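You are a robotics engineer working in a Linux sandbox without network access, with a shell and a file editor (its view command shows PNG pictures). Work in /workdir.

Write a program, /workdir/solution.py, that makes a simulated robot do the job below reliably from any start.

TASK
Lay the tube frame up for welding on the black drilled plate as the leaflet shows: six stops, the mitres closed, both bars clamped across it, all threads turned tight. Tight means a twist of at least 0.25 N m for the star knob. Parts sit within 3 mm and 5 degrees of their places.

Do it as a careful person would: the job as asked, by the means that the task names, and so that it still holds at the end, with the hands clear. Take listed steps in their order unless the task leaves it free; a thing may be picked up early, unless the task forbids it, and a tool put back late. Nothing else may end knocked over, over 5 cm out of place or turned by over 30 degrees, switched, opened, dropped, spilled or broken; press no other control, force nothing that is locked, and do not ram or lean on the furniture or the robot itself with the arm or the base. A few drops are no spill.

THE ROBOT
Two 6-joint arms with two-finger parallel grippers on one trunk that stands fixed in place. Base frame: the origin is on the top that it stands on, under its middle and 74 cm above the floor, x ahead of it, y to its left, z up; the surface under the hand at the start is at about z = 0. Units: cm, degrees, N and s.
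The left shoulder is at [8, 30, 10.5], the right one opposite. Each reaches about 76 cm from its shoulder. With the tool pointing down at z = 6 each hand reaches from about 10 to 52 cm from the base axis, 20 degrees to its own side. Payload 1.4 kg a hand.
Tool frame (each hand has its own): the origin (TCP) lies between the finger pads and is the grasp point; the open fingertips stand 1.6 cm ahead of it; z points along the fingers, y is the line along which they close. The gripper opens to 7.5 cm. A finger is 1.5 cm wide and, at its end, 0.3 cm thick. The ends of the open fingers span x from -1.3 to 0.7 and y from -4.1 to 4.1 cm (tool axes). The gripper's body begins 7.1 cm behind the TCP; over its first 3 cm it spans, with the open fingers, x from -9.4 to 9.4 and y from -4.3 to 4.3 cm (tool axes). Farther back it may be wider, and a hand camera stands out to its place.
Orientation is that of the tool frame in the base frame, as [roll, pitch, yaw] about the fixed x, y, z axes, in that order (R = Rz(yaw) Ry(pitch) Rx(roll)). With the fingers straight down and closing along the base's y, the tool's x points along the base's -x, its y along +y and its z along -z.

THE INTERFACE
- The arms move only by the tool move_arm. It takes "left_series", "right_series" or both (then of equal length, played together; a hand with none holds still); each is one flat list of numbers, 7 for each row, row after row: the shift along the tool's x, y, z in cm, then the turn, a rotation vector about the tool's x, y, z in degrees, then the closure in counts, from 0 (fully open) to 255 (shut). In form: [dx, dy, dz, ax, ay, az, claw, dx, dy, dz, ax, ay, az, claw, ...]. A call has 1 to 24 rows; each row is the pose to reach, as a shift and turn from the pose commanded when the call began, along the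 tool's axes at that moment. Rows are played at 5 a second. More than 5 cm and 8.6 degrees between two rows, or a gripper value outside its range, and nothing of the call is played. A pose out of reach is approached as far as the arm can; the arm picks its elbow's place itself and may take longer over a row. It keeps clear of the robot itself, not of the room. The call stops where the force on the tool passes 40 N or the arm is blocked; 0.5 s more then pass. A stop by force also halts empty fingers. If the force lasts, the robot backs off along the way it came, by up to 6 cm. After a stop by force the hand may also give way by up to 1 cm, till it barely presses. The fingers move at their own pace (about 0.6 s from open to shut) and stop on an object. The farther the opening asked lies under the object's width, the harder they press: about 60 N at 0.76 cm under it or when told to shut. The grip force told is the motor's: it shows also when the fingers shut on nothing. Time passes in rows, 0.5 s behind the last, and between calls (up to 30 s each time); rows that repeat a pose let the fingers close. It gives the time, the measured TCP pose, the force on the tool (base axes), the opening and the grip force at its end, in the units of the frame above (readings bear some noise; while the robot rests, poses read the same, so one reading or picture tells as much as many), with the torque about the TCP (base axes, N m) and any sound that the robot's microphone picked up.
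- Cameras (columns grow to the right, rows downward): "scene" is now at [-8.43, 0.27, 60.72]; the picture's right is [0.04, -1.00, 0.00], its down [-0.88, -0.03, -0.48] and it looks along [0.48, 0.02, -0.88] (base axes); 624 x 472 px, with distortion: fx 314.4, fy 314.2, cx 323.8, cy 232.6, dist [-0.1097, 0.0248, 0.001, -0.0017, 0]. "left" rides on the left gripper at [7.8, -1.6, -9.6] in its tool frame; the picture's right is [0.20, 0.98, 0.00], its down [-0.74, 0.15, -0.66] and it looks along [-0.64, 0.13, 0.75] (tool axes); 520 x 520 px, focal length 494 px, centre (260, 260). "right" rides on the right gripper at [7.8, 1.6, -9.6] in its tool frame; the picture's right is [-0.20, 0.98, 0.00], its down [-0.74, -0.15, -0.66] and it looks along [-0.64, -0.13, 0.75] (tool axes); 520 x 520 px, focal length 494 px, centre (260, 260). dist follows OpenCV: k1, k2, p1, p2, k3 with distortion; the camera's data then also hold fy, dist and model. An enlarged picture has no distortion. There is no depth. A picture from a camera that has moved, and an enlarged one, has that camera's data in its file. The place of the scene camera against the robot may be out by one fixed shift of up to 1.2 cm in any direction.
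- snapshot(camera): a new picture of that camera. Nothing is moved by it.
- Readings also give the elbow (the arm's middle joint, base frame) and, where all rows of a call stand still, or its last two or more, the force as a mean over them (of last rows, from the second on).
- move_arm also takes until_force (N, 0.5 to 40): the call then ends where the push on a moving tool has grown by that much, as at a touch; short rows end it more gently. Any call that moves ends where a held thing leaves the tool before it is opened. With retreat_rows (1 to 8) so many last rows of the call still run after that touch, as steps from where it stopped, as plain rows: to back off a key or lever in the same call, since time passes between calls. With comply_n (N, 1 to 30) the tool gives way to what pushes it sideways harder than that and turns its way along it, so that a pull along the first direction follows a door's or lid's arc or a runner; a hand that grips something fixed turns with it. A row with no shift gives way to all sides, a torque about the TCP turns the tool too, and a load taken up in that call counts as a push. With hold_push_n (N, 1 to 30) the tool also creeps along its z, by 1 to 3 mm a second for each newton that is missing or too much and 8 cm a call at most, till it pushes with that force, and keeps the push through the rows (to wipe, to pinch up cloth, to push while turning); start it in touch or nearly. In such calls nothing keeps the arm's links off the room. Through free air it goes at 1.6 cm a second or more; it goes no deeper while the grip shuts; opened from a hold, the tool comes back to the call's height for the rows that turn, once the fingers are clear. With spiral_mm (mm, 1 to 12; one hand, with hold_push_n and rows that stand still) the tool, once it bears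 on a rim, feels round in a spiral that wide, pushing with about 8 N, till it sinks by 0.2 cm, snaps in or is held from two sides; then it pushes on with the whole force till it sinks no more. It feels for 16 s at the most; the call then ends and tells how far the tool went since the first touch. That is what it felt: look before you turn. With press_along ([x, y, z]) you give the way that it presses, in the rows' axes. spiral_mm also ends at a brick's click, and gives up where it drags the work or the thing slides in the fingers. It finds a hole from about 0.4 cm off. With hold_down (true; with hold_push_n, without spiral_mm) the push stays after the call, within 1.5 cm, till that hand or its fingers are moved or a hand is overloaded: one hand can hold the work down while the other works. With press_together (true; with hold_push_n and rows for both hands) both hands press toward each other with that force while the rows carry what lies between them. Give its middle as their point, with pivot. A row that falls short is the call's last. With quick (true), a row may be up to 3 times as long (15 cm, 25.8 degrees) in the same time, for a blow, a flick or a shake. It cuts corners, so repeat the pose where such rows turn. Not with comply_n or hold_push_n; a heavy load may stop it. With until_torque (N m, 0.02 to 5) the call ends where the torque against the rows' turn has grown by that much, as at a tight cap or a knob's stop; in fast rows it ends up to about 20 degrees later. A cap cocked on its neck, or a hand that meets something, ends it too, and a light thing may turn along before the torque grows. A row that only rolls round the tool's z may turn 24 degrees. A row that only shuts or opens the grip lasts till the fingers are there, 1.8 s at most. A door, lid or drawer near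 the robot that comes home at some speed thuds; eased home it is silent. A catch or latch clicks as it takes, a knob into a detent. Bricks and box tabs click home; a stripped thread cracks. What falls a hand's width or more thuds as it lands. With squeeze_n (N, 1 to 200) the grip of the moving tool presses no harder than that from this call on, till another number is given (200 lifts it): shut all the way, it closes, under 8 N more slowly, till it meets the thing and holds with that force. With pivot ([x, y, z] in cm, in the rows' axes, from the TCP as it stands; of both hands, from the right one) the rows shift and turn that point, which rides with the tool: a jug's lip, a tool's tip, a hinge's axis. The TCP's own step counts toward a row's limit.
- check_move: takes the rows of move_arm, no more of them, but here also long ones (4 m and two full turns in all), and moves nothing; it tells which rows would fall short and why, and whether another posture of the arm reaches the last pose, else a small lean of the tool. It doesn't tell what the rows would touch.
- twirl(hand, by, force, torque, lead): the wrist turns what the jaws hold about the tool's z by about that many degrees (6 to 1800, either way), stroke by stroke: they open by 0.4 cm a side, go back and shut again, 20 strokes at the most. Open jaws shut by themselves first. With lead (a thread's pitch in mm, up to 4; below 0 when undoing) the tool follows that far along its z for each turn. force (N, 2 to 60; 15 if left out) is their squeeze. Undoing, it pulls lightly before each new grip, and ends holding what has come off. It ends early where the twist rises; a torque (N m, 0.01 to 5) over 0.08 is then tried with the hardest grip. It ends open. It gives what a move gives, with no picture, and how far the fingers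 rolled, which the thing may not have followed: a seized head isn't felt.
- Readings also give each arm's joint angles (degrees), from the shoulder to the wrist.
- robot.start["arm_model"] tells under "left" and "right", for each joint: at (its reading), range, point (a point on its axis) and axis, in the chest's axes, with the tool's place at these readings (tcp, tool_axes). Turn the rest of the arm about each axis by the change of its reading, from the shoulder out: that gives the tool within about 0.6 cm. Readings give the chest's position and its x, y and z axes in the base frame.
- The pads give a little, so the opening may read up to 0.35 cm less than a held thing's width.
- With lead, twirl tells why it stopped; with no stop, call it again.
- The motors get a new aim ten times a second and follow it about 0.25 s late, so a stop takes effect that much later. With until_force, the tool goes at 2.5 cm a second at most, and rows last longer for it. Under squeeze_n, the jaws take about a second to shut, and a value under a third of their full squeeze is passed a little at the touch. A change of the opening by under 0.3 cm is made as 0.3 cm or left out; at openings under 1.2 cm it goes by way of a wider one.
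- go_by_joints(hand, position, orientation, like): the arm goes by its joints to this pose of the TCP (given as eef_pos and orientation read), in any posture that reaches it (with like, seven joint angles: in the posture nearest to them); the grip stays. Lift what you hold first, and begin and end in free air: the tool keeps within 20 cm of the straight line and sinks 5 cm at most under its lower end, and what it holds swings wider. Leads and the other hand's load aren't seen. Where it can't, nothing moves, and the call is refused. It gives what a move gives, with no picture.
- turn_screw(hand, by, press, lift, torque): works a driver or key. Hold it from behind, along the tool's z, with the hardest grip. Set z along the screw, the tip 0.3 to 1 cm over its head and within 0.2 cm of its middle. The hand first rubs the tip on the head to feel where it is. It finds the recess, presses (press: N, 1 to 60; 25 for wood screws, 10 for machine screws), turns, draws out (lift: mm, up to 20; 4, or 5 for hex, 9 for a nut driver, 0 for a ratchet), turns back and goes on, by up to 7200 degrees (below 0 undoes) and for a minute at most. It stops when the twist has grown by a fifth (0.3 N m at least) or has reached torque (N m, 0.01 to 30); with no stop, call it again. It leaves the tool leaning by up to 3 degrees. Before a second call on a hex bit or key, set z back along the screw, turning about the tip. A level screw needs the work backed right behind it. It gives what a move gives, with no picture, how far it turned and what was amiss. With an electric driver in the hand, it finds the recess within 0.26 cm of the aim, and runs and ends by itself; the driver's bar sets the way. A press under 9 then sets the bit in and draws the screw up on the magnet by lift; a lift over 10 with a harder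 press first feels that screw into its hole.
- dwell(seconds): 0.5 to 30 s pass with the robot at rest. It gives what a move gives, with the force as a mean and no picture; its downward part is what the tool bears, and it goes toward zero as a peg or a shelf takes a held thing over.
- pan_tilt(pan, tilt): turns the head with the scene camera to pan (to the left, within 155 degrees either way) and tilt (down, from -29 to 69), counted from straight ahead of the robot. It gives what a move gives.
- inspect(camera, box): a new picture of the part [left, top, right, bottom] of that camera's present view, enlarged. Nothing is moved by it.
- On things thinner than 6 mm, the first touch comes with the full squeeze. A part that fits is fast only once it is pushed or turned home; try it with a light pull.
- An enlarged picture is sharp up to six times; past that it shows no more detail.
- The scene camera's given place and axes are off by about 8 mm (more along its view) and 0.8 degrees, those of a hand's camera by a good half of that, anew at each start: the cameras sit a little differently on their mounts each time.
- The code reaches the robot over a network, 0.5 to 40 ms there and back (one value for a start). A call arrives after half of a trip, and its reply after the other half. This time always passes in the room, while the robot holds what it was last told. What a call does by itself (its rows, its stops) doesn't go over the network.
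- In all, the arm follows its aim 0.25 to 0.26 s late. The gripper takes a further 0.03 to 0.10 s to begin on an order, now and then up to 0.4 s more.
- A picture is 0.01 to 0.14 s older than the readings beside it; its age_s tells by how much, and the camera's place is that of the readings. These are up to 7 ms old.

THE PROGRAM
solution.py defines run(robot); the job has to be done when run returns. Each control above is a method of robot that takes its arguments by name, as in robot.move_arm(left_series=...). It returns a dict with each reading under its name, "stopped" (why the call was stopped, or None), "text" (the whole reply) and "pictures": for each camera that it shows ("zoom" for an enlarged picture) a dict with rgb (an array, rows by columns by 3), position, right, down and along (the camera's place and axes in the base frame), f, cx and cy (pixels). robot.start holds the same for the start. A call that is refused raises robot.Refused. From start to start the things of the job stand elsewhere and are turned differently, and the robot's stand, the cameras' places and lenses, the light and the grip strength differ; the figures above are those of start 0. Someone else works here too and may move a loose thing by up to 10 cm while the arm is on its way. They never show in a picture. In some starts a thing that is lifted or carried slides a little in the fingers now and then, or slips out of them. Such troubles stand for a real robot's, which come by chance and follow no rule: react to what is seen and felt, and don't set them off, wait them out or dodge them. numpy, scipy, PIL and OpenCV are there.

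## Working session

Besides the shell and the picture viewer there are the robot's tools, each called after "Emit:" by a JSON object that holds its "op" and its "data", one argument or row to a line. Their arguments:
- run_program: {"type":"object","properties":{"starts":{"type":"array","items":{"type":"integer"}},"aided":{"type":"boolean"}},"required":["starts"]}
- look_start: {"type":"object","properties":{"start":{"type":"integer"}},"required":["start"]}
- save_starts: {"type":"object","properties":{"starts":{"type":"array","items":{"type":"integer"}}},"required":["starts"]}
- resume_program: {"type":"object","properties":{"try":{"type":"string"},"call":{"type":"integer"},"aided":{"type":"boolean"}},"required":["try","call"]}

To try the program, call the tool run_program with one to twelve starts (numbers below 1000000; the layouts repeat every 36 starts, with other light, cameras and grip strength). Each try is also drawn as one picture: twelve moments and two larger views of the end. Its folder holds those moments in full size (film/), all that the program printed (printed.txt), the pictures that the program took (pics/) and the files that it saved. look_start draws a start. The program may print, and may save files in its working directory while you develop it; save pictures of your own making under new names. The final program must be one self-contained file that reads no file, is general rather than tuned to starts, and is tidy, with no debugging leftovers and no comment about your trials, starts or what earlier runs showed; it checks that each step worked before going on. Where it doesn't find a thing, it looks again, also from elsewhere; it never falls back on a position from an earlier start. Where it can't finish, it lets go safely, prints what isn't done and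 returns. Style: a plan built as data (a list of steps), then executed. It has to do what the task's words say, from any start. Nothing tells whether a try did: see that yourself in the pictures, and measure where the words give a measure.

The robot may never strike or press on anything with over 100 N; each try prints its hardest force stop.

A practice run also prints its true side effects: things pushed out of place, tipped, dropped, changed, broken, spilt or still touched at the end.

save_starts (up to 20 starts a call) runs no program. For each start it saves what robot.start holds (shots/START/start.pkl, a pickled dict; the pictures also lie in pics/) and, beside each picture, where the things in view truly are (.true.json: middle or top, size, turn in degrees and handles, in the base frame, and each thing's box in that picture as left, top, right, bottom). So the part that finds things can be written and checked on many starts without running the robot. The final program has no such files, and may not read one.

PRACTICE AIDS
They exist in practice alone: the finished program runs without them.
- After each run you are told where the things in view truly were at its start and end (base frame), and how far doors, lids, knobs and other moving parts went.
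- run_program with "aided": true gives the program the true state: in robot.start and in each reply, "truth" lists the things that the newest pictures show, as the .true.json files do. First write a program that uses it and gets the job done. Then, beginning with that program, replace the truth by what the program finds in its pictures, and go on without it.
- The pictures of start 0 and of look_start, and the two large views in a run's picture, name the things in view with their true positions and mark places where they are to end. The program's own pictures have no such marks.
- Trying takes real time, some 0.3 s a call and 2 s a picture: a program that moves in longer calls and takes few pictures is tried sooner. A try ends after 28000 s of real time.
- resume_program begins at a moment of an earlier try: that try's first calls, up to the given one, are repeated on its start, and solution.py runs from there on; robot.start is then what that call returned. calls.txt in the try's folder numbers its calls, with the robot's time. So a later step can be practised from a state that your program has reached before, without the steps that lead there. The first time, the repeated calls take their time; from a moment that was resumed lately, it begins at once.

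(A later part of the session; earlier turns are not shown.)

```bash
cd /workdir/runs/050_start233; sed -n 6p trace.txt; ls tr | grep pano; cat cks.txt | cut -c1-50 | head -30; cd /workdir/dev; cat parts/e_find.py parts/e_stray.py; cat ck.py util.py
```

```text
[32] stock [('clamp ', 5.7, -44.5, 0.7, 0, 0.75), ('blue b', 30.3, -45.2, 1.4, 0, 0.75), ('clamp ', 12.2, -60.8, 0.7, 0, 0.6), ('star k', 44.8, -57.7, 1.5, 0, 0.96), ('long t', 36.9, 12.2, 1.2, 0, 0.91), ('long t', 29.8, 4.1, 1.2, 0, 0.89), ('stop p', 44.6, -45.0, 2.7, 0, 0.88), ('short ', 34.7, 19.1, 1.2, 0, 0.84), ('stop p', 31.8, -38.5, 2.7, 0, 0.82), ('stop p', 18.3, -21.4, 2.7, 0, 0.79), ('stop p', 15.2, -8.7, 2.7, 0, 0.79), ('short ', 41.5, 30.8, 1.2, 0, 0.77), ('stop p', 48.4, -34.4, 2.7, 0, 0.73), ('star k', 4.0, -26.1, 1.5, 0, 0.7), ('stop p', 43.2, -37.4, 1.2, 90, 0.62)] {}
pano001.jpg
pano002.jpg
pano040.jpg
pano113.jpg
pano206.jpg
pano222.jpg
pano238.jpg
pano256.jpg
pano272.jpg
pano288.jpg
pano304.jpg
pano324.jpg
pano340.jpg
32 step 1 next 205s cpu 40 [('insp', 24, 36, 0), (
56 step 2 next 318s cpu 48 [('insp', 24, 36, 0), (
85 step 3 next 410s cpu 55 [('insp', 24, 36, 0), (
85 step 4 next 410s cpu 55 [('insp', 24, 36, 0), (
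104 stop pin 469s cpu 64 [('insp', 24, 36, 0), ('g
124 stop pin 523s cpu 70 [('insp', 24, 36, 0), ('g
146 stop pin 605s cpu 76 [('insp', 24, 36, 0), ('g
168 stop pin 677s cpu 81 [('insp', 24, 36, 0), ('g
194 stop pin 753s cpu 85 [('insp', 24, 36, 0), ('g
215 stop pin 836s cpu 91 [('insp', 24, 36, 0), ('g
258 recovered, step 4 1006s cpu 153 [('insp', 41, 
279 stop pin 1105s cpu 164 [('insp', 41, 62, 0), (
301 stop pin 1166s cpu 168 [('insp', 41, 62, 0), (
301 step 5 next 1166s cpu 168 [('insp', 41, 62, 0)
351 long tube 1317s cpu 174 [('insp', 59, 106, 0),
391 long tube 1419s cpu 177 [('insp', 71, 133, 0),
391 step 6 next 1419s cpu 178 [('insp', 71, 133, 0
391 step 7 next 1419s cpu 178 [('insp', 71, 133, 0
437 recovered, step 6 1578s cpu 217 [('insp', 93, 
437 step 7 next 1578s cpu 217 [('insp', 93, 190, 0
457 short tube 1652s cpu 221 [('insp', 94, 191, 0)
499 short tube 1781s cpu 225 [('insp', 98, 200, 0)
522 short tube 1847s cpu 229 [('insp', 99, 203, 0)
563 short tube 1968s cpu 232 [('insp', 103, 211, 0
563 step 8 next 1968s cpu 232 [('insp', 103, 211, 
604 mitres 2075s cpu 234 [('insp', 117, 234, 0), (
604 step 9 next 2075s cpu 234 [('insp', 117, 234, 
616 step 10 next 2095s cpu 235 [('insp', 129, 254,
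638 clamp bar 2150s cpu 236 [('insp', 132, 259, 0)
683 clamp bar 2241s cpu 240 [('insp', 136, 268, 0)


# ---------------------------------------------------------------- finding things

ZONE_LOW, ZONE_HIGH = np.array([-42.0, -63.0]), np.array([40.0, 63.0])
DENSITY = 2.5
LEAFLET_HALF = 21.1
LEAFLET_RISE = np.array([13.6, 0.0, 26.4])


def peaks_of(score, floor, apart, most):
    """Cells of the highest scores over floor, some way apart."""
    top = (score > floor) & (score >= cv2.dilate(score, np.ones((2 * apart + 1,) * 2, np.uint8)))
    cells = np.argwhere(top)
    return cells[np.argsort(-score[top])[:most]]


def on_plate(points, margin=0.0):
    return (np.abs(np.asarray(points)[..., :2]) < PLATE_HALF + margin).all(-1)


def patches(kind, grid, colour, shown):
    """Points of a level grid, with headings, where a patch of colour has the size of the kind's top."""
    layers = np.dstack([colour * shown, shown]).astype(np.float32)
    along, across = kind.size[0] / 2 - 0.4, kind.size[1] / 2 - 0.3
    cells = level_grid((-along - across - 2,) * 2, (along + across + 2,) * 2, 0, DENSITY)
    cells -= cells[len(cells) // 2, len(cells) // 2]
    best, turned = np.zeros(shown.shape, np.float32), np.zeros(shown.shape)
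    for yaw in np.arange(0, 180, 3.0) if kind.oblong else [0.0]:
        local = np.abs(cells @ turn(Z * yaw))
        outside = np.maximum(local[..., 0] - along, local[..., 1] - across)
        inner, outer = (cv2.filter2D(layers, -1, (zone / zone.sum()).astype(np.float32))
                        for zone in (outside < 0, (outside > 0.7) & (outside < 1.6)))
        score = inner[..., 0] / np.maximum(inner[..., 1], 0.6) - 0.7 * (outer[..., 0] + 0.1) / (outer[..., 1] + 0.1)
        turned[score > best] = yaw
        best = np.maximum(best, score)
    return [(grid[tuple(cell)], turned[tuple(cell)]) for cell in peaks_of(best, 0.2, 3, 16)]


def flat_guesses(kind, view, level):
    """Poses where a patch of the size and colour of the kind's top lies at that level."""
    low, high = (ZONE_LOW, ZONE_HIGH) if level == 0 else (-PLATE_HALF - 8, PLATE_HALF + 8)
    grid = level_grid(low, high, level + kind.size[2], DENSITY)
    shown = view.shows(grid.reshape(-1, 3)).reshape(grid.shape[:2])
    colour = view.likeness(steel_likeness if kind is PIN else kind.likeness, view.project(grid))
    spins = (0, 17, 34) if kind is KNOB else (0, 180) if kind in (LONG_TUBE, SHORT_TUBE) else (0,)
    return [flat_pose(*point[:2], level, yaw + spin)
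            for point, yaw in patches(kind, grid, colour, shown) if on_plate(point) == (level > 0) for spin in spins]


def red_spots(view, known):
    """Pixels of the red patches that could be the ring of a pin that is not among the known; a long patch may be two."""
    red = in_batches(lambda rows: red_likeness(rows, view.table.mean((0, 1))).astype(np.float32), view.colour, 100)
    red = cv2.GaussianBlur(red, (0, 0), 1.0)
    _, labels, stats, middles = cv2.connectedComponentsWithStats(cv2.dilate((red > 0.25).astype(np.uint8), np.ones((3, 3))))
    points = view.on_level(middles, 4.5)
    points = np.where(on_plate(points, 1)[:, None], view.on_level(middles, PLATE_TOP + 1.5), points)
    scales = np.array([view.scale_at(point) for point in points])
    areas = stats[:, cv2.CC_STAT_AREA] / scales ** 2
    inside = ((points[:, :2] > ZONE_LOW) & (points[:, :2] < ZONE_HIGH)).all(1)
    spots = []
    for label in np.flatnonzero(inside & (areas > 0.12) & (areas < 9) & view.shows(points)):
        spreads, axes = np.linalg.eigh(np.cov(np.nonzero(labels == label)[::-1]))
        steps = (-1, 1) if spreads[1] > scales[label] ** 2 else (0,)
        spots += [middles[label] + step * math.sqrt(spreads[1]) * axes[:, 1] for step in steps]
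    taken = [view.project(apply(part.frame, 4.5 * Z)) for part in known if part.kind is PIN]
    return [spot for spot in spots if all(norm(spot - other) > 1.5 * view.scale_at(view.on_level(spot, 4.5)) for other in taken)]


def stands(pin):
    """Whether a pin at the height of the holes is in one."""
    return abs(pin.frame[2, 3] - PLATE_TOP + PIN_SHANK) > 1 or np.linalg.norm((HOLES - pin.frame[:3, 3])[:, :2], axis=1).min() < 0.35


def pin_at(pixel, view):
    """The pin, standing, leaning or lying, that best explains a red patch."""
    levels = [0.0] + [PLATE_TOP, PLATE_TOP - PIN_SHANK] * bool(on_plate(view.on_level(pixel, PLATE_TOP + 2), 2))

    def attempt(level, tilt, toward):
        rotation = turn(Z * toward) @ turn(Y * tilt)
        foot = level + (1.2 if tilt == 90 else 0.7 * math.sin(math.radians(tilt)))
        band = view.on_level(pixel, foot + 4.5 * rotation[2, 2])
        part = slide_part(Part(PIN, pose(band - 4.5 * rotation[:, 2], rotation)), view, 1.5)
        swing = (0.1, 0.1, 0.1) if tilt == 0 else (0.1, 0.1, 12) if tilt == 90 else (12, 12, 0.1)
        return fit_part(part, [view], (0.5, 0.5, 0.05, *swing), pose(part.middle) if tilt == 90 else None)

    best = max(filter(stands, (attempt(level, 0, 0) for level in levels)), key=lambda part: part.merit)
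    if best.support < 0.75:
        others = [attempt(level, tilt, toward) for level in levels[:2] for tilt, count in ((20, 8), (45, 8), (90, 18))
                  for toward in np.arange(count) * 360 / count]
        best = max([best] + others, key=lambda part: part.merit - 0.07 * (part.tilt > 3))
    return best


def overlap(first, second):
    """Whether two parts would take up the same room."""
    core = apply(first.frame, first.kind.middle + np.outer(np.linspace(-0.3, 0.3, 7), first.kind.size * (1, 0, 0)))
    return distance_to(second.solids, core).min() < 0.3


def alike(first, second):
    return first.kind is second.kind and norm(first.middle - second.middle) < 1 and abs(first.tilt - second.tilt) < 25


def clash(first, second, view):
    """Whether two parts would take up the same room, or are one part seen at two distances."""
    tops = [view.project(apply(part.frame, 1.7 * part.kind.middle)) for part in (first, second)]
    twins = first.kind is second.kind and norm(tops[0] - tops[1]) < view.scale_at(first.middle)
    return twins or overlap(first, second) or overlap(second, first)


def part_at(kind, frame, view):
    """The part of this kind, lying flat, that fits best near a guessed frame."""
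    part = Part(kind, frame)
    for window, reaches in ((1.6, (0.45, 0.3)), (2.4 * kind.oblong, (0.3, 0.15, 0.08))):
        part = slide_part(part, view, window) if window else part
        part = fit_part(part, [view], (0.5, 0.5, 0.03, 0.1, 0.1, 12), reaches=reaches)
    return part


def refit(part, view, window=0.0):
    """A resting part fitted anew from near where it is believed to be."""
    trial = slide_part(part, view, window) if window else part
    rise, tip = (0.15, 4.0) if part.askew else (0.08, 0.2)
    spin = 0.1 if part.kind is PIN and part.tilt < 60 else 3 if part.kind.oblong else 10
    return fit_part(trial, [view], (0.4, 0.4, rise, tip, tip, spin), pose(trial.middle))


def sized(part, view):
    """A tube that shows one end only may be of the other length; gives the one that fits clearly better."""
    if part.kind not in (LONG_TUBE, SHORT_TUBE) or part.ends > 0.9:
        return part
    other = SHORT_TUBE if part.kind is LONG_TUBE else LONG_TUBE
    rivals = [fit_part(Part(other, part.frame @ pose(sign * (other.size - part.kind.size) / 2)), [view], (0.5, 0.2, 0.03, 0.1, 0.1, 2))
              for sign in (-1, 1)]
    trace("sized", part, part.ends, *[(round(r.support, 2), round(float(r.colour), 2), round(r.ends, 2)) for r in rivals])
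    return max([part] + rivals, key=lambda tube: tube.support * tube.colour * (1 + tube.ends) + 0.3 * (tube is part))


def surest(found, known, view):
    """The best of all that clash, the surest first."""
    kept = []
    for part in sorted(found, key=lambda part: -part.merit):
        if not any(clash(part, other, view) for other in [*known, *kept]):
            kept.append(part)
    return kept


def find_parts(view, kinds, known):
    """Parts of these kinds that the view shows besides the known ones."""
    found = [pin_at(pixel, view) for pixel in red_spots(view, known)] if PIN in kinds else []
    found += [part_at(kind, frame, view) for kind in kinds for level in (0.0, PLATE_TOP) for frame in flat_guesses(kind, view, level)
              if not any(overlap(Part(kind, frame), part) for part in known)]
    found += [part_at(part.kind, part.frame @ hinge(2, spin), view) for part in surest(found, known, view)
              if part.kind.oblong and part.merit < 0.65 and part.colour > 0.6 for spin in (-8, -4, 4, 8)]
    return [sized(part, view) for part in surest(found, known, view)
            if part.merit > (0.3 if part.kind in (BAR, BLOCK) and part.colour > 0.85 else 0.6 if part.kind is KNOB else 0.45)]


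def find_leaflet(view):
    """Solid of the leaflet's stand, from where its lower corners part from the table."""
    rise = unit(LEAFLET_RISE)
    border = [(Y * y, -rise) for y in np.linspace(-20, 20, 15)]
    border += [(Y * sign * LEAFLET_HALF + rise * up, Y * sign) for sign in (-1, 1) for up in np.linspace(0.7, 9, 8)]
    inner, outer = (np.array([point + way * step for point, way in border]) for step in (-0.4, 0.4))
    places = level_grid((12, -16), (28, 16), 0, 2.5).reshape(-1, 1, 3)
    best = (-1.0, None)
    for yaw in np.arange(-24, 24.1, 1.5):
        paper, beside = (view.likeness(steel_likeness, view.project(places + points @ turn(Z * -yaw))) for points in (inner, outer))
        score = (paper * (1 - beside)).mean(1)
        if score.max() > best[0]:
            best = (score.max(), flat_pose(*places[score.argmax(), 0], yaw))
    stand = slab((-0.3, 19.5), (-LEAFLET_HALF - 0.3, LEAFLET_HALF + 0.3), (0, 27), (LEAFLET_RISE[0] - 0.3, 19.5))
    return moved(solid(stand), best[1])


def plate_solids():
    return [solid(slab((-12.5, 12.5), (-17.5, 17.5), (0, PLATE_TOP))), solid(slab((-1.6, 1.6), (-20, 20), (0, 1.0))),
            *(moved(post(0.5, PLATE_TOP, STUD_TOP), pose((*stud, 0))) for stud in STUDS)]


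def stand_solids(base):
    """The plates under the arms, and the head's foot and mast."""
    pieces = [slab((-4, 4), (-10, 10), (0, 0.5)) + arm_foot(side) for side in SIDES]
    pieces += [[ring(5.5, 0, 12), ring(4.2, 9, 12)], [ring(2.8, 8, 12), ring(2.8, 55, 12) - 14 * X]]
    return [moved(solid(corners), base) for corners in pieces]


def base_from(view):
    """The robot's base frame in the plate's, from a scene view whose camera has been fitted."""
    yaw = heading((view.frame @ inverse(view.told))[:, 0])
    return flat_pose(*(view.frame[:3, 3] - turn(Z * yaw) @ view.told[:3, 3])[:2], 0, yaw)


# ---------------------------------------------------------------- finding things that have fallen

TILTS = {PIN: ((0, 1), (20, 8), (45, 12), (70, 18), (90, 18), (110, 18), (180, 1)),
         KNOB: ((0, 1), (30, 8), (61, 18), (90, 18), (120, 12), (150, 8), (180, 1))}


def anchor_of(kind):
    """The point of a part about which its telling colour shows."""
    return 4.5 * Z if kind is PIN else kind.middle


def relief_of(parts):
    """Height of the table, the plate and these parts all over the zone: the least and the most close by."""
    cells = level_grid(ZONE_LOW, ZONE_HIGH, 0, DENSITY)
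    relief = np.zeros(cells.shape[:2])
    for planes in plate_solids() + solids_of(parts):
        upward = planes[planes[:, 2] > 0.01]
        tops = cells + Z * (-(cells @ upward[:, :3].T + upward[:, 3]) / upward[:, 2]).min(2, keepdims=True)
        relief = np.where(distance_to([planes], tops) < 0.01, np.maximum(relief, tops[..., 2]), relief)
    return np.array([spread(relief, np.ones((3, 3), np.uint8)) for spread in (cv2.erode, cv2.dilate)], np.float32)


def rests(kind, rotations, anchor, point, eye, relief):
    """The parts, turned in one of these ways, that are borne up with their anchor on the line from the eye to a point."""
    places = eye + np.outer((np.arange(0.5, 13, 0.3) - eye[2]) / (point - eye)[2], point - eye)
    arms = (kind.skin - anchor) @ np.swapaxes(rotations, 1, 2)
    points = places[:, None, None] + arms
    cells = np.clip(((points[..., :2] - ZONE_LOW) * DENSITY).round().astype(int), 0, np.array(relief.shape[1:]) - 1)
    gaps = points[..., 2] - relief[:, cells[..., 0], cells[..., 1]]
    free, gaps = gaps[0].min(2) > -0.15, np.where(gaps > -0.15, gaps, np.inf).min(0)
    lowest, parts = gaps.min(2), []
    for place, way in np.argwhere(free & (lowest < 0.15)):
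        feet = (kind.skin[gaps[place, way] < lowest[place, way] + 0.4] - kind.middle) @ rotations[way].T
        if (feet @ ring(1, 0, 8).T).max(0).min() > -0.7:
            parts.append(Part(kind, pose(places[place] - lowest[place, way] * Z, rotations[way]) @ pose(-anchor)))
    return parts


def beam_rotations(kind, sight, yaw):
    """The ways, pitched and rolled, in which a beam looks like a level one of that heading along a line of sight."""
    across = unit(np.cross(turn(Z * yaw)[:, 0], sight))
    level = unit(np.cross(Z, across))
    axes = [turn(across * pitch) @ level for pitch in np.arange(-45, 46, 3)]
    return np.array([turn(Z * heading(axis)) @ turn(Y * -math.degrees(math.asin(axis[2]))) @ turn(X * roll)
                     for axis in axes for roll in np.arange(0, 180 if kind is BAR else 360, 22.5)])


def stray_patches(kind, view, known, blinds):
    """Patches of a beam's or a knob's colour that no known part explains; on the bare plate a knob shows by its edges."""
    grid = level_grid(ZONE_LOW, ZONE_HIGH, PLATE_TOP + 0.1, DENSITY)
    pixels = view.project(grid)

    def behind(solids, level, margin):
        return screened(solids, view.on_level(pixels, level).reshape(-1, 3), view.frame[:3, 3], margin).reshape(grid.shape[:2])

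    same = solids_of(part for part in known if part.kind.likeness is kind.likeness or part.kind is PIN)
    shown = view.holds(pixels) & ~behind(same, 0, 0.3) & ~behind(blinds, 1, 1)
    shown &= (np.abs(view.on_level(pixels, 0)[..., :2] + (3, 0)) < (37, 59)).all(-1)
    colour = view.likeness(kind.likeness, pixels)
    if kind.oblong:
        return patches(kind, grid, colour, shown)
    solids = solids_of(known)
    bare = behind(plate_solids(), 0, 0.3) & ~behind(solids, PLATE_TOP, -0.2)
    contrast = cv2.morphologyEx(sample(view.shade, pixels).mean(2), cv2.MORPH_GRADIENT, np.ones((2, 2), np.uint8))
    smooth = on_plate(grid, -0.6) & (np.linalg.norm(grid[:, :, None, :2] - HOLES[:, :2], axis=3).min(2) > 1.35)
    shown &= ~bare | smooth & ~behind(plate_solids()[2:] + solids, PLATE_TOP, 0.5)
    layers = np.dstack([np.where(bare, ramp(contrast, 0.05, 0.15), colour) * shown, shown]).astype(np.float32)
    near, far = (cv2.GaussianBlur(layers, (0, 0), width * DENSITY) for width in (1, 3))
    score = near[..., 0] / (near[..., 1] + 0.2) - far[..., 0] / (far[..., 1] + 0.02)
    return [(grid[tuple(cell)], 0) for cell in peaks_of(score, 0.15, 3, 12)]


def face_up(part):
    """A beam that is upside down counts as one that lies the right way up, its ends swapped."""
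    flip = part.kind.oblong and part.frame[2, 2] < -0.1
    return Part(part.kind, part.frame @ nudge_about(pose(part.kind.middle), 180.0 * flip * np.eye(6)[4]))


def strays_at(view, kind, point, yaw, relief):
    """The best fitting parts of a kind, resting in any way, that are seen at a point; a beam is seen with that heading."""
    eye = view.frame[:3, 3]
    rotations = beam_rotations(kind, point - eye, yaw) if kind.oblong else np.array(
        [turn(Z * toward) @ turn(Y * tilt) for tilt, count in TILTS[kind] for toward in np.arange(count) * 360 / count])
    trials = [judge(slide_part(trial, view, 1.6), [view])
              for part in rests(kind, rotations, anchor_of(kind), point, eye, relief) for trial in spins_of(face_up(part))]
    for reaches, count in (((0.45, 0.3), 12), ((0.3, 0.15, 0.08), 4)):
        trials = sorted(trials, key=lambda trial: -trial.merit)[:count]
        trials = [slide_part(trial, view, 2.4) if kind.oblong else trial for trial in trials]
        trials = [fit_part(trial, [view], (0.5, 0.5, 0.05, 4, 4, 8), pose(trial.middle), reaches) for trial in trials]
    return trials


def find_strays(view, kind, known, blinds):
    """Parts of a kind that rest in any way on anything known; with so many ways to choose from, they count for less."""
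    relief = relief_of(known)
    if kind is PIN:
        spots = [(view.on_level(pixel, PLATE_TOP), 0) for pixel in red_spots(view, known)]
    else:
        spots = stray_patches(kind, view, known, blinds)[:8]
    found = [part for point, yaw in spots for part in strays_at(view, kind, point, yaw, relief)]
    return [replace(part, support=part.support - 0.07) for part in found if part.seen > 0.3 and part.merit > (0.6 if kind.oblong else 0.72)]
from lib import *
import lib,sys
sys.modules.setdefault('__main__')
class _R:
    class Refused(Exception): pass
    n=0
def trace(*a): pass
def checkpoint(*a): pass
lib.trace=trace; lib.checkpoint=checkpoint
def ck(run,n=None):
    d=sorted(glob.glob(f'/workdir/runs/{run}*'))[-1] if not glob.glob(f'/workdir/runs/{run}') else f'/workdir/runs/{run}'
    ns=sorted(int(f.split('_')[-1][:-4]) for f in glob.glob(d+'/ck_*.pkl')); n=max(x for x in ns if n is None or x<=n)
    objs={k:v for k,v in vars(lib).items()}; objs['robot']=_R()
    class U(pickle.Unpickler):
        def persistent_load(s,k): return objs[k]
    return U(open(f'{d}/ck_{n}.pkl','rb')).load()
def bench(s):
    objs={k:v for k,v in vars(lib).items()}; objs['robot']=_R()
    class U(pickle.Unpickler):
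        def persistent_load(s,k): return objs[k]
    return U(open(f'/workdir/dev/b/{s}.pkl','rb')).load()
def survey_view(run,b,first):
    from util import load
    d=f'/workdir/runs/{run}'; v=stitch(b.head.wide,[View(load(f'{d}/pics/{first+k:03d}_zoom.png')) for k in range(12)],3); v.frame=b.head.fix@v.told
    v.screens=b.screens()+[pl for p in b.parts() for pl in p.solids]; return v
import numpy as np, json, cv2, pickle, glob
from PIL import Image
np.set_printoptions(precision=3,suppress=True,linewidth=170)
def load(p):
    p=p[:-4] if p.endswith('.png') else p
    d=json.load(open(p+'.json')); d={k:(np.array(v) if isinstance(v,list) else v) for k,v in d.items()}
    d['rgb']=np.array(Image.open(p+'.png').convert('RGB')); return d
def save(a,p='/tmp/m.png',s=1):
    im=Image.fromarray(np.clip(a,0,255).astype(np.uint8))
    if s!=1: im=im.resize((int(im.width*s),int(im.height*s)),Image.BICUBIC)
    im.save(p)
def tile(ims,cols):
    h=max(i.shape[0] for i in ims);w=max(i.shape[1] for i in ims)
    M=np.zeros((h*((len(ims)+cols-1)//cols),w*cols,3),np.uint8)
    for k,i in enumerate(ims):
        if i.ndim==2:i=np.dstack([i]*3)
        M[h*(k//cols):h*(k//cols)+i.shape[0],w*(k%cols):w*(k%cols)+i.shape[1]]=np.clip(i,0,255)
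    return M
def gridview(v,frame,half,z,den=60,gamma=0.7):
    import lib
    g=lib.level_grid((-half[0],-half[1]),half,z,den); im=lib.sample(v.rgb.astype(np.float32),v.project(lib.apply(frame,g)))
    im=(255*(im/255)**gamma).astype(np.uint8).copy()
    for x in np.arange(-int(half[0]),half[0],0.5):
        for y in np.arange(-int(half[1]),half[1],0.5):
            cv2.circle(im,(int((y+half[1])*den),int((x+half[0])*den)),2 if (x%1==0 and y%1==0) else 1,(0,255,0) if x==0 or y==0 else (0,0,255),-1)
    return im
def overlay(part,v,size=260,half=None,draw=True,g=0.8):
    import lib
    s=v.scale_at(part.middle); h=half or max(part.kind.size)*0.62+0.3; z=size/(2*h*s); c=v.project(part.middle)
    M=np.array([[z,0,size/2-z*c[0]],[0,z,size/2-z*c[1]]]); im=cv2.warpAffine(v.rgb,M,(size,size),flags=cv2.INTER_CUBIC); im=(255*(im/255)**g).astype(np.uint8)
    if draw:
        _,px,n,_=lib.visible_edges(part,v)
        for p in px*z+M[:,2]: cv2.circle(im,(int(p[0]*16),int(p[1]*16)),10,(0,255,0),-1,cv2.LINE_AA,4)
        cv2.putText(im,f'{part.support:.2f} {part.colour:.2f} {part.seen:.2f}',(3,14),0,0.45,(255,255,0),1)
    return im
def plot(series,w=520,h=260,title='',lines=True):
    im=np.full((h,w,3),255,np.uint8); xs=np.concatenate([np.asarray(s[0],float) for s in series]); ys=np.concatenate([np.asarray(s[1],float) for s in series])
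    x0,x1,y0,y1=xs.min(),xs.max()+1e-9,ys.min(),ys.max()+1e-9
    f=lambda x,y:(int(10+(x-x0)/(x1-x0)*(w-20)),int(h-10-(y-y0)/(y1-y0)*(h-30)))
    cv2.line(im,f(x0,0),f(x1,0),(200,200,200)); cv2.line(im,f(0,y0),f(0,y1),(200,200,200))
    for (x,y),c in zip(series,[(200,0,0),(0,0,220),(0,150,0),(0,0,0)]):
        P=[f(a,b) for a,b in zip(x,y)]
        for p in P: cv2.circle(im,p,2,c,-1)
        if lines:
            for p,q in zip(P,P[1:]): cv2.line(im,p,q,c,1,cv2.LINE_AA)
    cv2.putText(im,f'{title} x {x0:.2f}..{x1:.2f} y {y0:.2f}..{y1:.2f}',(5,14),0,0.45,(0,0,0),1); return im
```

```bash
cd /workdir/runs/050_start233; python3 -c "
import cv2,numpy as np
a=cv2.imread('tr/pano002.jpg'); b=cv2.imread('tr/pano206.jpg'); print(a.shape)
a=a[250:1250,700:1872]; b=b[250:1250,700:1872]
cv2.imwrite('/tmp/m.png',cv2.resize(np.hstack([a,b]),None,fx=0.8,fy=0.8,interpolation=cv2.INTER_AREA))"
```

```text
(1420, 2088, 3)
```

View /tmp/m.png

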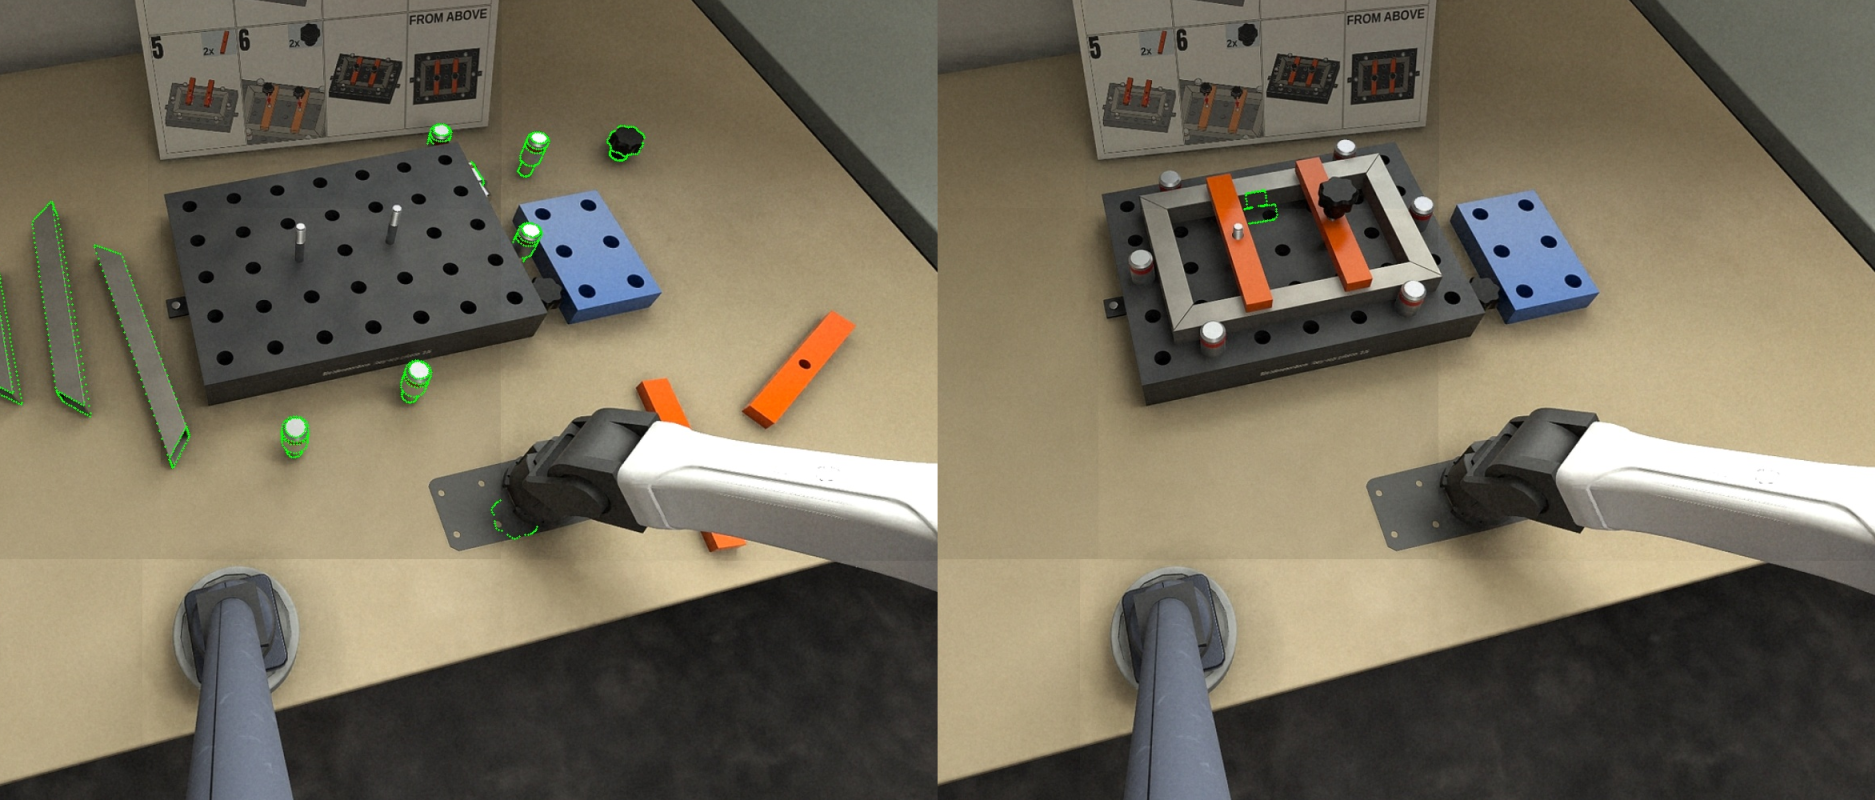

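```bash
cd /workdir/dev; cat hv.py | head -30; cat parts/d_shapes.py | sed -n 95,233p; grep -n "\[56[0-9]\]" ../runs/050_start233/trace.txt | cut -c1-250
```

```text
from ck import *
import re,os,time,ast
NAMES={'stop':PIN,'long':LONG_TUBE,'short':SHORT_TUBE,'clamp':BAR,'star':KNOB}
def hand_view(run,call,b):
    d=f'/workdir/runs/{run}'; snaps=[int(l.split()[0]) for l in open(d+'/calls.txt') if 'snapshot' in l]
    pics=sorted([p for p in glob.glob(d+'/pics/*.png') if 'zoom' not in p and not os.path.basename(p).startswith('000')],key=lambda f:int(os.path.basename(f).split('_')[0]))
    assert len(snaps)==len(pics),(len(snaps),len(pics))
    f=pics[snaps.index(call)]; v=View(load(f)); arm=b.arms['left' if 'left' in f else 'right']
    arm.q=joints_for(arm.side,v.told@inverse(camera_seat(arm.side))); arm.held=None; v.frame=arm.camera; return v,arm
if __name__=='__main__':
  ims=[]
  for run,call,kind,mid in eval(sys.argv[1]):
    run=f'049_start{run}'; b=ck(run,call); v,arm=hand_view(run,call,b); kind=NAMES[kind]
    old=min([p for p in b.loose if p.kind is kind],key=lambda p:norm(p.middle-mid)); b.loose=[p for p in b.loose if p is not old]
    old=Part(kind,shifted(old.frame,mid-old.middle)); arm.opening=6.5; v.screens=b.solids()+arm.solids()[:2]
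    out=f'{run[-3:]}/{call}'
    for k in (1,2,3,4):
        s=v.reduced(k) if k>1 else v; t0=time.time()
        f=max((refit(t,s,w) for t in spins_of(old) for w in (0,0.7,1.5)),key=lambda p:p.support); o=lies_otherwise(b,f,s)
        fine=refit(o,v) if o else None
        out+=f' | {k}: {f.support:.2f} '+(f'{o.support:.2f} t{o.tilt:.0f} z{o.middle[2]:.1f} fine {fine.support:.2f}' if o else '-')
        if o and k>1: ims.append(overlay(fine,v,200))
    print(out,flush=True)
  save(tile(ims,6))
    return [[(-half, -1.25, z), (half, -1.25, z), (half - 2.5, 1.25, z), (2.5 - half, 1.25, z)] for z in (0, 2.5)]


def box_outlines(length, width, height):
    return [[(x * length / 2, y * width / 2, z) for x, y in ((-1, -1), (1, -1), (1, 1), (-1, 1))] for z in (0, height)]


def knob_outlines():
    lobes = np.cos(7 * np.arange(56) * 2 * np.pi / 56)[:, None]
    return [ring(radius, z, 56) * (1 + depth * lobes * (1, 1, 0))
            for radius, depth, z in ((1.05, 0, 0), (1.05, 0, 1.5), (1.84, 0.085, 1.55), (1.84, 0.085, 2.75), (1.6, 0.085, 3))]


PIN_SHANK = 2.2
PIN_PROFILE = ((0.66, 0), (0.78, 0.12), (0.78, 2.18), (1.2, 2.2), (1.2, 4.2), (1.2, 4.8), (1.2, 5.15), (0.95, 5.4))
PIN = Kind("stop pin", [ring(radius, z, 28) for radius, z in PIN_PROFILE], ((0, 2), (3, 7)), 0.14,
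           red_likeness, band=5, marked=(4, 5, 7))
LONG_TUBE = Kind("long tube", tube_outlines(27.4), ((0, 1),), 0.37, steel_likeness)
SHORT_TUBE = Kind("short tube", tube_outlines(17.4), ((0, 1),), 0.22, steel_likeness)
BAR = Kind("clamp bar", box_outlines(16.8, 2.6, 1.4), ((0, 1),), 0.2, orange_likeness).bored(0.55, 1.4)
BLOCK = Kind("blue block", box_outlines(15, 9.4, 2.7), ((0, 1),), 0, blue_likeness)
KNOB = Kind("star knob", knob_outlines(), ((0, 1), (2, 4)), 0.03, black_likeness, marked=(0,)).bored(0.52, 0)
KIT = {PIN: 6, LONG_TUBE: 2, SHORT_TUBE: 2, BAR: 2, KNOB: 2}


@dataclass(eq=False)
class Part:
    kind: Kind
    frame: np.ndarray
    support: float = 0.0
    colour: float = 0.0
    seen: float = 0.0
    ends: float = 1.0

    @property
    def middle(self):
        return apply(self.frame, self.kind.middle)

    @property
    def solids(self):
        return [moved(tier, self.frame) for tier in self.kind.tiers]

    @property
    def tilt(self):
        return angle_between(self.frame[:3, 2], Z)

    @property
    def askew(self):
        return 3 < self.tilt % 90 < 87

    @property
    def merit(self):
        return self.support * min(1.0, self.colour + 0.2) * self.seen ** 0.2 * (0.5 + 0.5 * self.ends)


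def solids_of(parts):
    return [planes for part in parts for planes in part.solids]


def spins_of(part):
    """The part as it is, and a star knob also turned by a third and two thirds of a lobe."""
    return [Part(part.kind, part.frame @ hinge(2, spin)) for spin in ((0, 17, 34) if part.kind is KNOB else (0,))]


def visible_edges(part, view):
    """Edge points that the view should show (in the part's frame), their pixels and normals, and their share of all."""
    points, directions = part.kind.outline(apply(inverse(part.frame), view.frame[:3, 3]), part.frame[2, :3])
    shown = view.shows(apply(part.frame, points))
    pixels, ahead = (view.project(apply(part.frame, points[shown] + step * directions[shown])) for step in (0, 0.01))
    return points[shown], pixels, unit(ahead - pixels)[:, ::-1] * (1, -1), shown.sum() / max(len(shown), 1)


def visible_paint(part, view):
    points = apply(part.frame, part.kind.painted(apply(inverse(part.frame), view.frame[:3, 3]), part.frame[2, :3]))
    return view.project(points[view.shows(points)])


def judge(part, views):
    """Notes how much of the part is in view, and how well its edges, its ends and its colour bear it out."""
    hits, places, colours, shares = [], [], [], []
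    for view in views:
        points, pixels, normals, share = visible_edges(part, view)
        shares.append(share)
        if len(pixels) > 8:
            scale = view.scale_at(part.middle)
            offset, found = find_edges(view.shade, pixels, normals, 2.0 + scale / 20, 0, 0.012)
            hits += list(found & (np.abs(offset) < 0.7 + scale / 24))
            places += list(np.where(np.abs(points[:, 1]) < 1.2, points[:, 0], 0))
            paint = visible_paint(part, view)
            colours += list(view.likeness(part.kind.likeness, paint)) if len(paint) else []
    part.support, part.colour, part.seen = np.mean(hits or 0), (sum(colours) + 0.25) / (len(colours) + 0.5), max(shares)
    if part.kind.oblong:
        ends = [np.array(hits)[sign * np.array(places) > 3] for sign in (-1, 1)]
        part.ends = np.mean([end.mean() if len(end) > 3 else 0.5 for end in ends])
    return part


def slide_part(part, view, window, normal=Z):
    """The part shifted, by up to window and square to normal, to where its edges and colour show best."""
    _, pixels, normals, _ = visible_edges(part, view)
    paint = visible_paint(part, view)
    if len(pixels) < 10:
        return part
    scale = view.scale_at(part.middle)
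    stride = max(1.0, scale / 12)
    steps = np.arange(-math.ceil(window * scale / stride), math.ceil(window * scale / stride) + 1) * stride
    shifts = np.stack(np.meshgrid(steps, steps), -1).reshape(-1, 2)
    keep = np.linspace(0, len(pixels) - 1, min(len(pixels), 70)).astype(int)
    spots, across = pixels[keep, None] + shifts, normals[keep, None] * stride * 0.8
    change = reduce(np.maximum, cv2.split(cv2.absdiff(sample(view.shade, spots + across), sample(view.shade, spots - across))))
    score = (change / (change + 0.1)).mean(0) - 0.03 * (shifts ** 2).sum(1) / steps[-1] ** 2
    if len(paint):
        score += 0.4 * view.likeness(part.kind.likeness, paint[::len(paint) // 16 + 1, None] + shifts).mean(0)
    top = apply(part.frame, Z * part.kind.size[2] * 0.8)
    eye, ray = view.frame[:3, 3], view.rays(view.project(top) + shifts[score.argmax()])
    return Part(part.kind, shifted(part.frame, eye + ray * ((top - eye) @ normal) / (ray @ normal) - top))


def fit_part(part, views, spread, pivot=None, reaches=(0.3, 0.15, 0.08)):
    """The part moved so that its edges fit; spread tells how far it may shift and turn in the pivot's axes."""
    pivot = pose(part.frame[:3, 3]) if pivot is None else pivot
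    step = np.zeros(6)
    for reach in reaches:
        trial, found = Part(part.kind, nudge_about(pivot, step) @ part.frame), []
        for view in views:
            points, pixels, normals, _ = visible_edges(trial, view)
            if len(points) > 8:
                offset, good = find_edges(view.shade, pixels, normals, max(2.0, reach * view.scale_at(trial.middle)), 0, 0.01)
                found.append((view, points[good], (pixels + normals * offset[:, None])[good], normals[good]))
        if not found:
            break

        def residual(value):
            frame = nudge_about(pivot, value) @ part.frame
            return np.concatenate([((view.project(apply(frame, points)) - target) * normals).sum(1)
                                   for view, points, target, normals in found])

        step, _ = solve(residual, step, spread, 0.3 + 4 * reach, 3)
    return judge(Part(part.kind, nudge_about(pivot, step) @ part.frame), views)
328:[563] measure short  m0.60 s0.93 c0.96 v0.45 #140 #141 [-0.13  0.09 -0.03  0.08  0.03  0.63]
329:[563] STEP 8 close the mitres 989.70 1048.00
330:[568] head short  m0.60 s0.93 c0.97 v0.48 #142 [-0.13  0.1  -0.01  0.07 -0.    0.71]
331:[568] mitres 0 0.11 0.11 [-0.04  0.1 ] [-0.03  0.24]
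```

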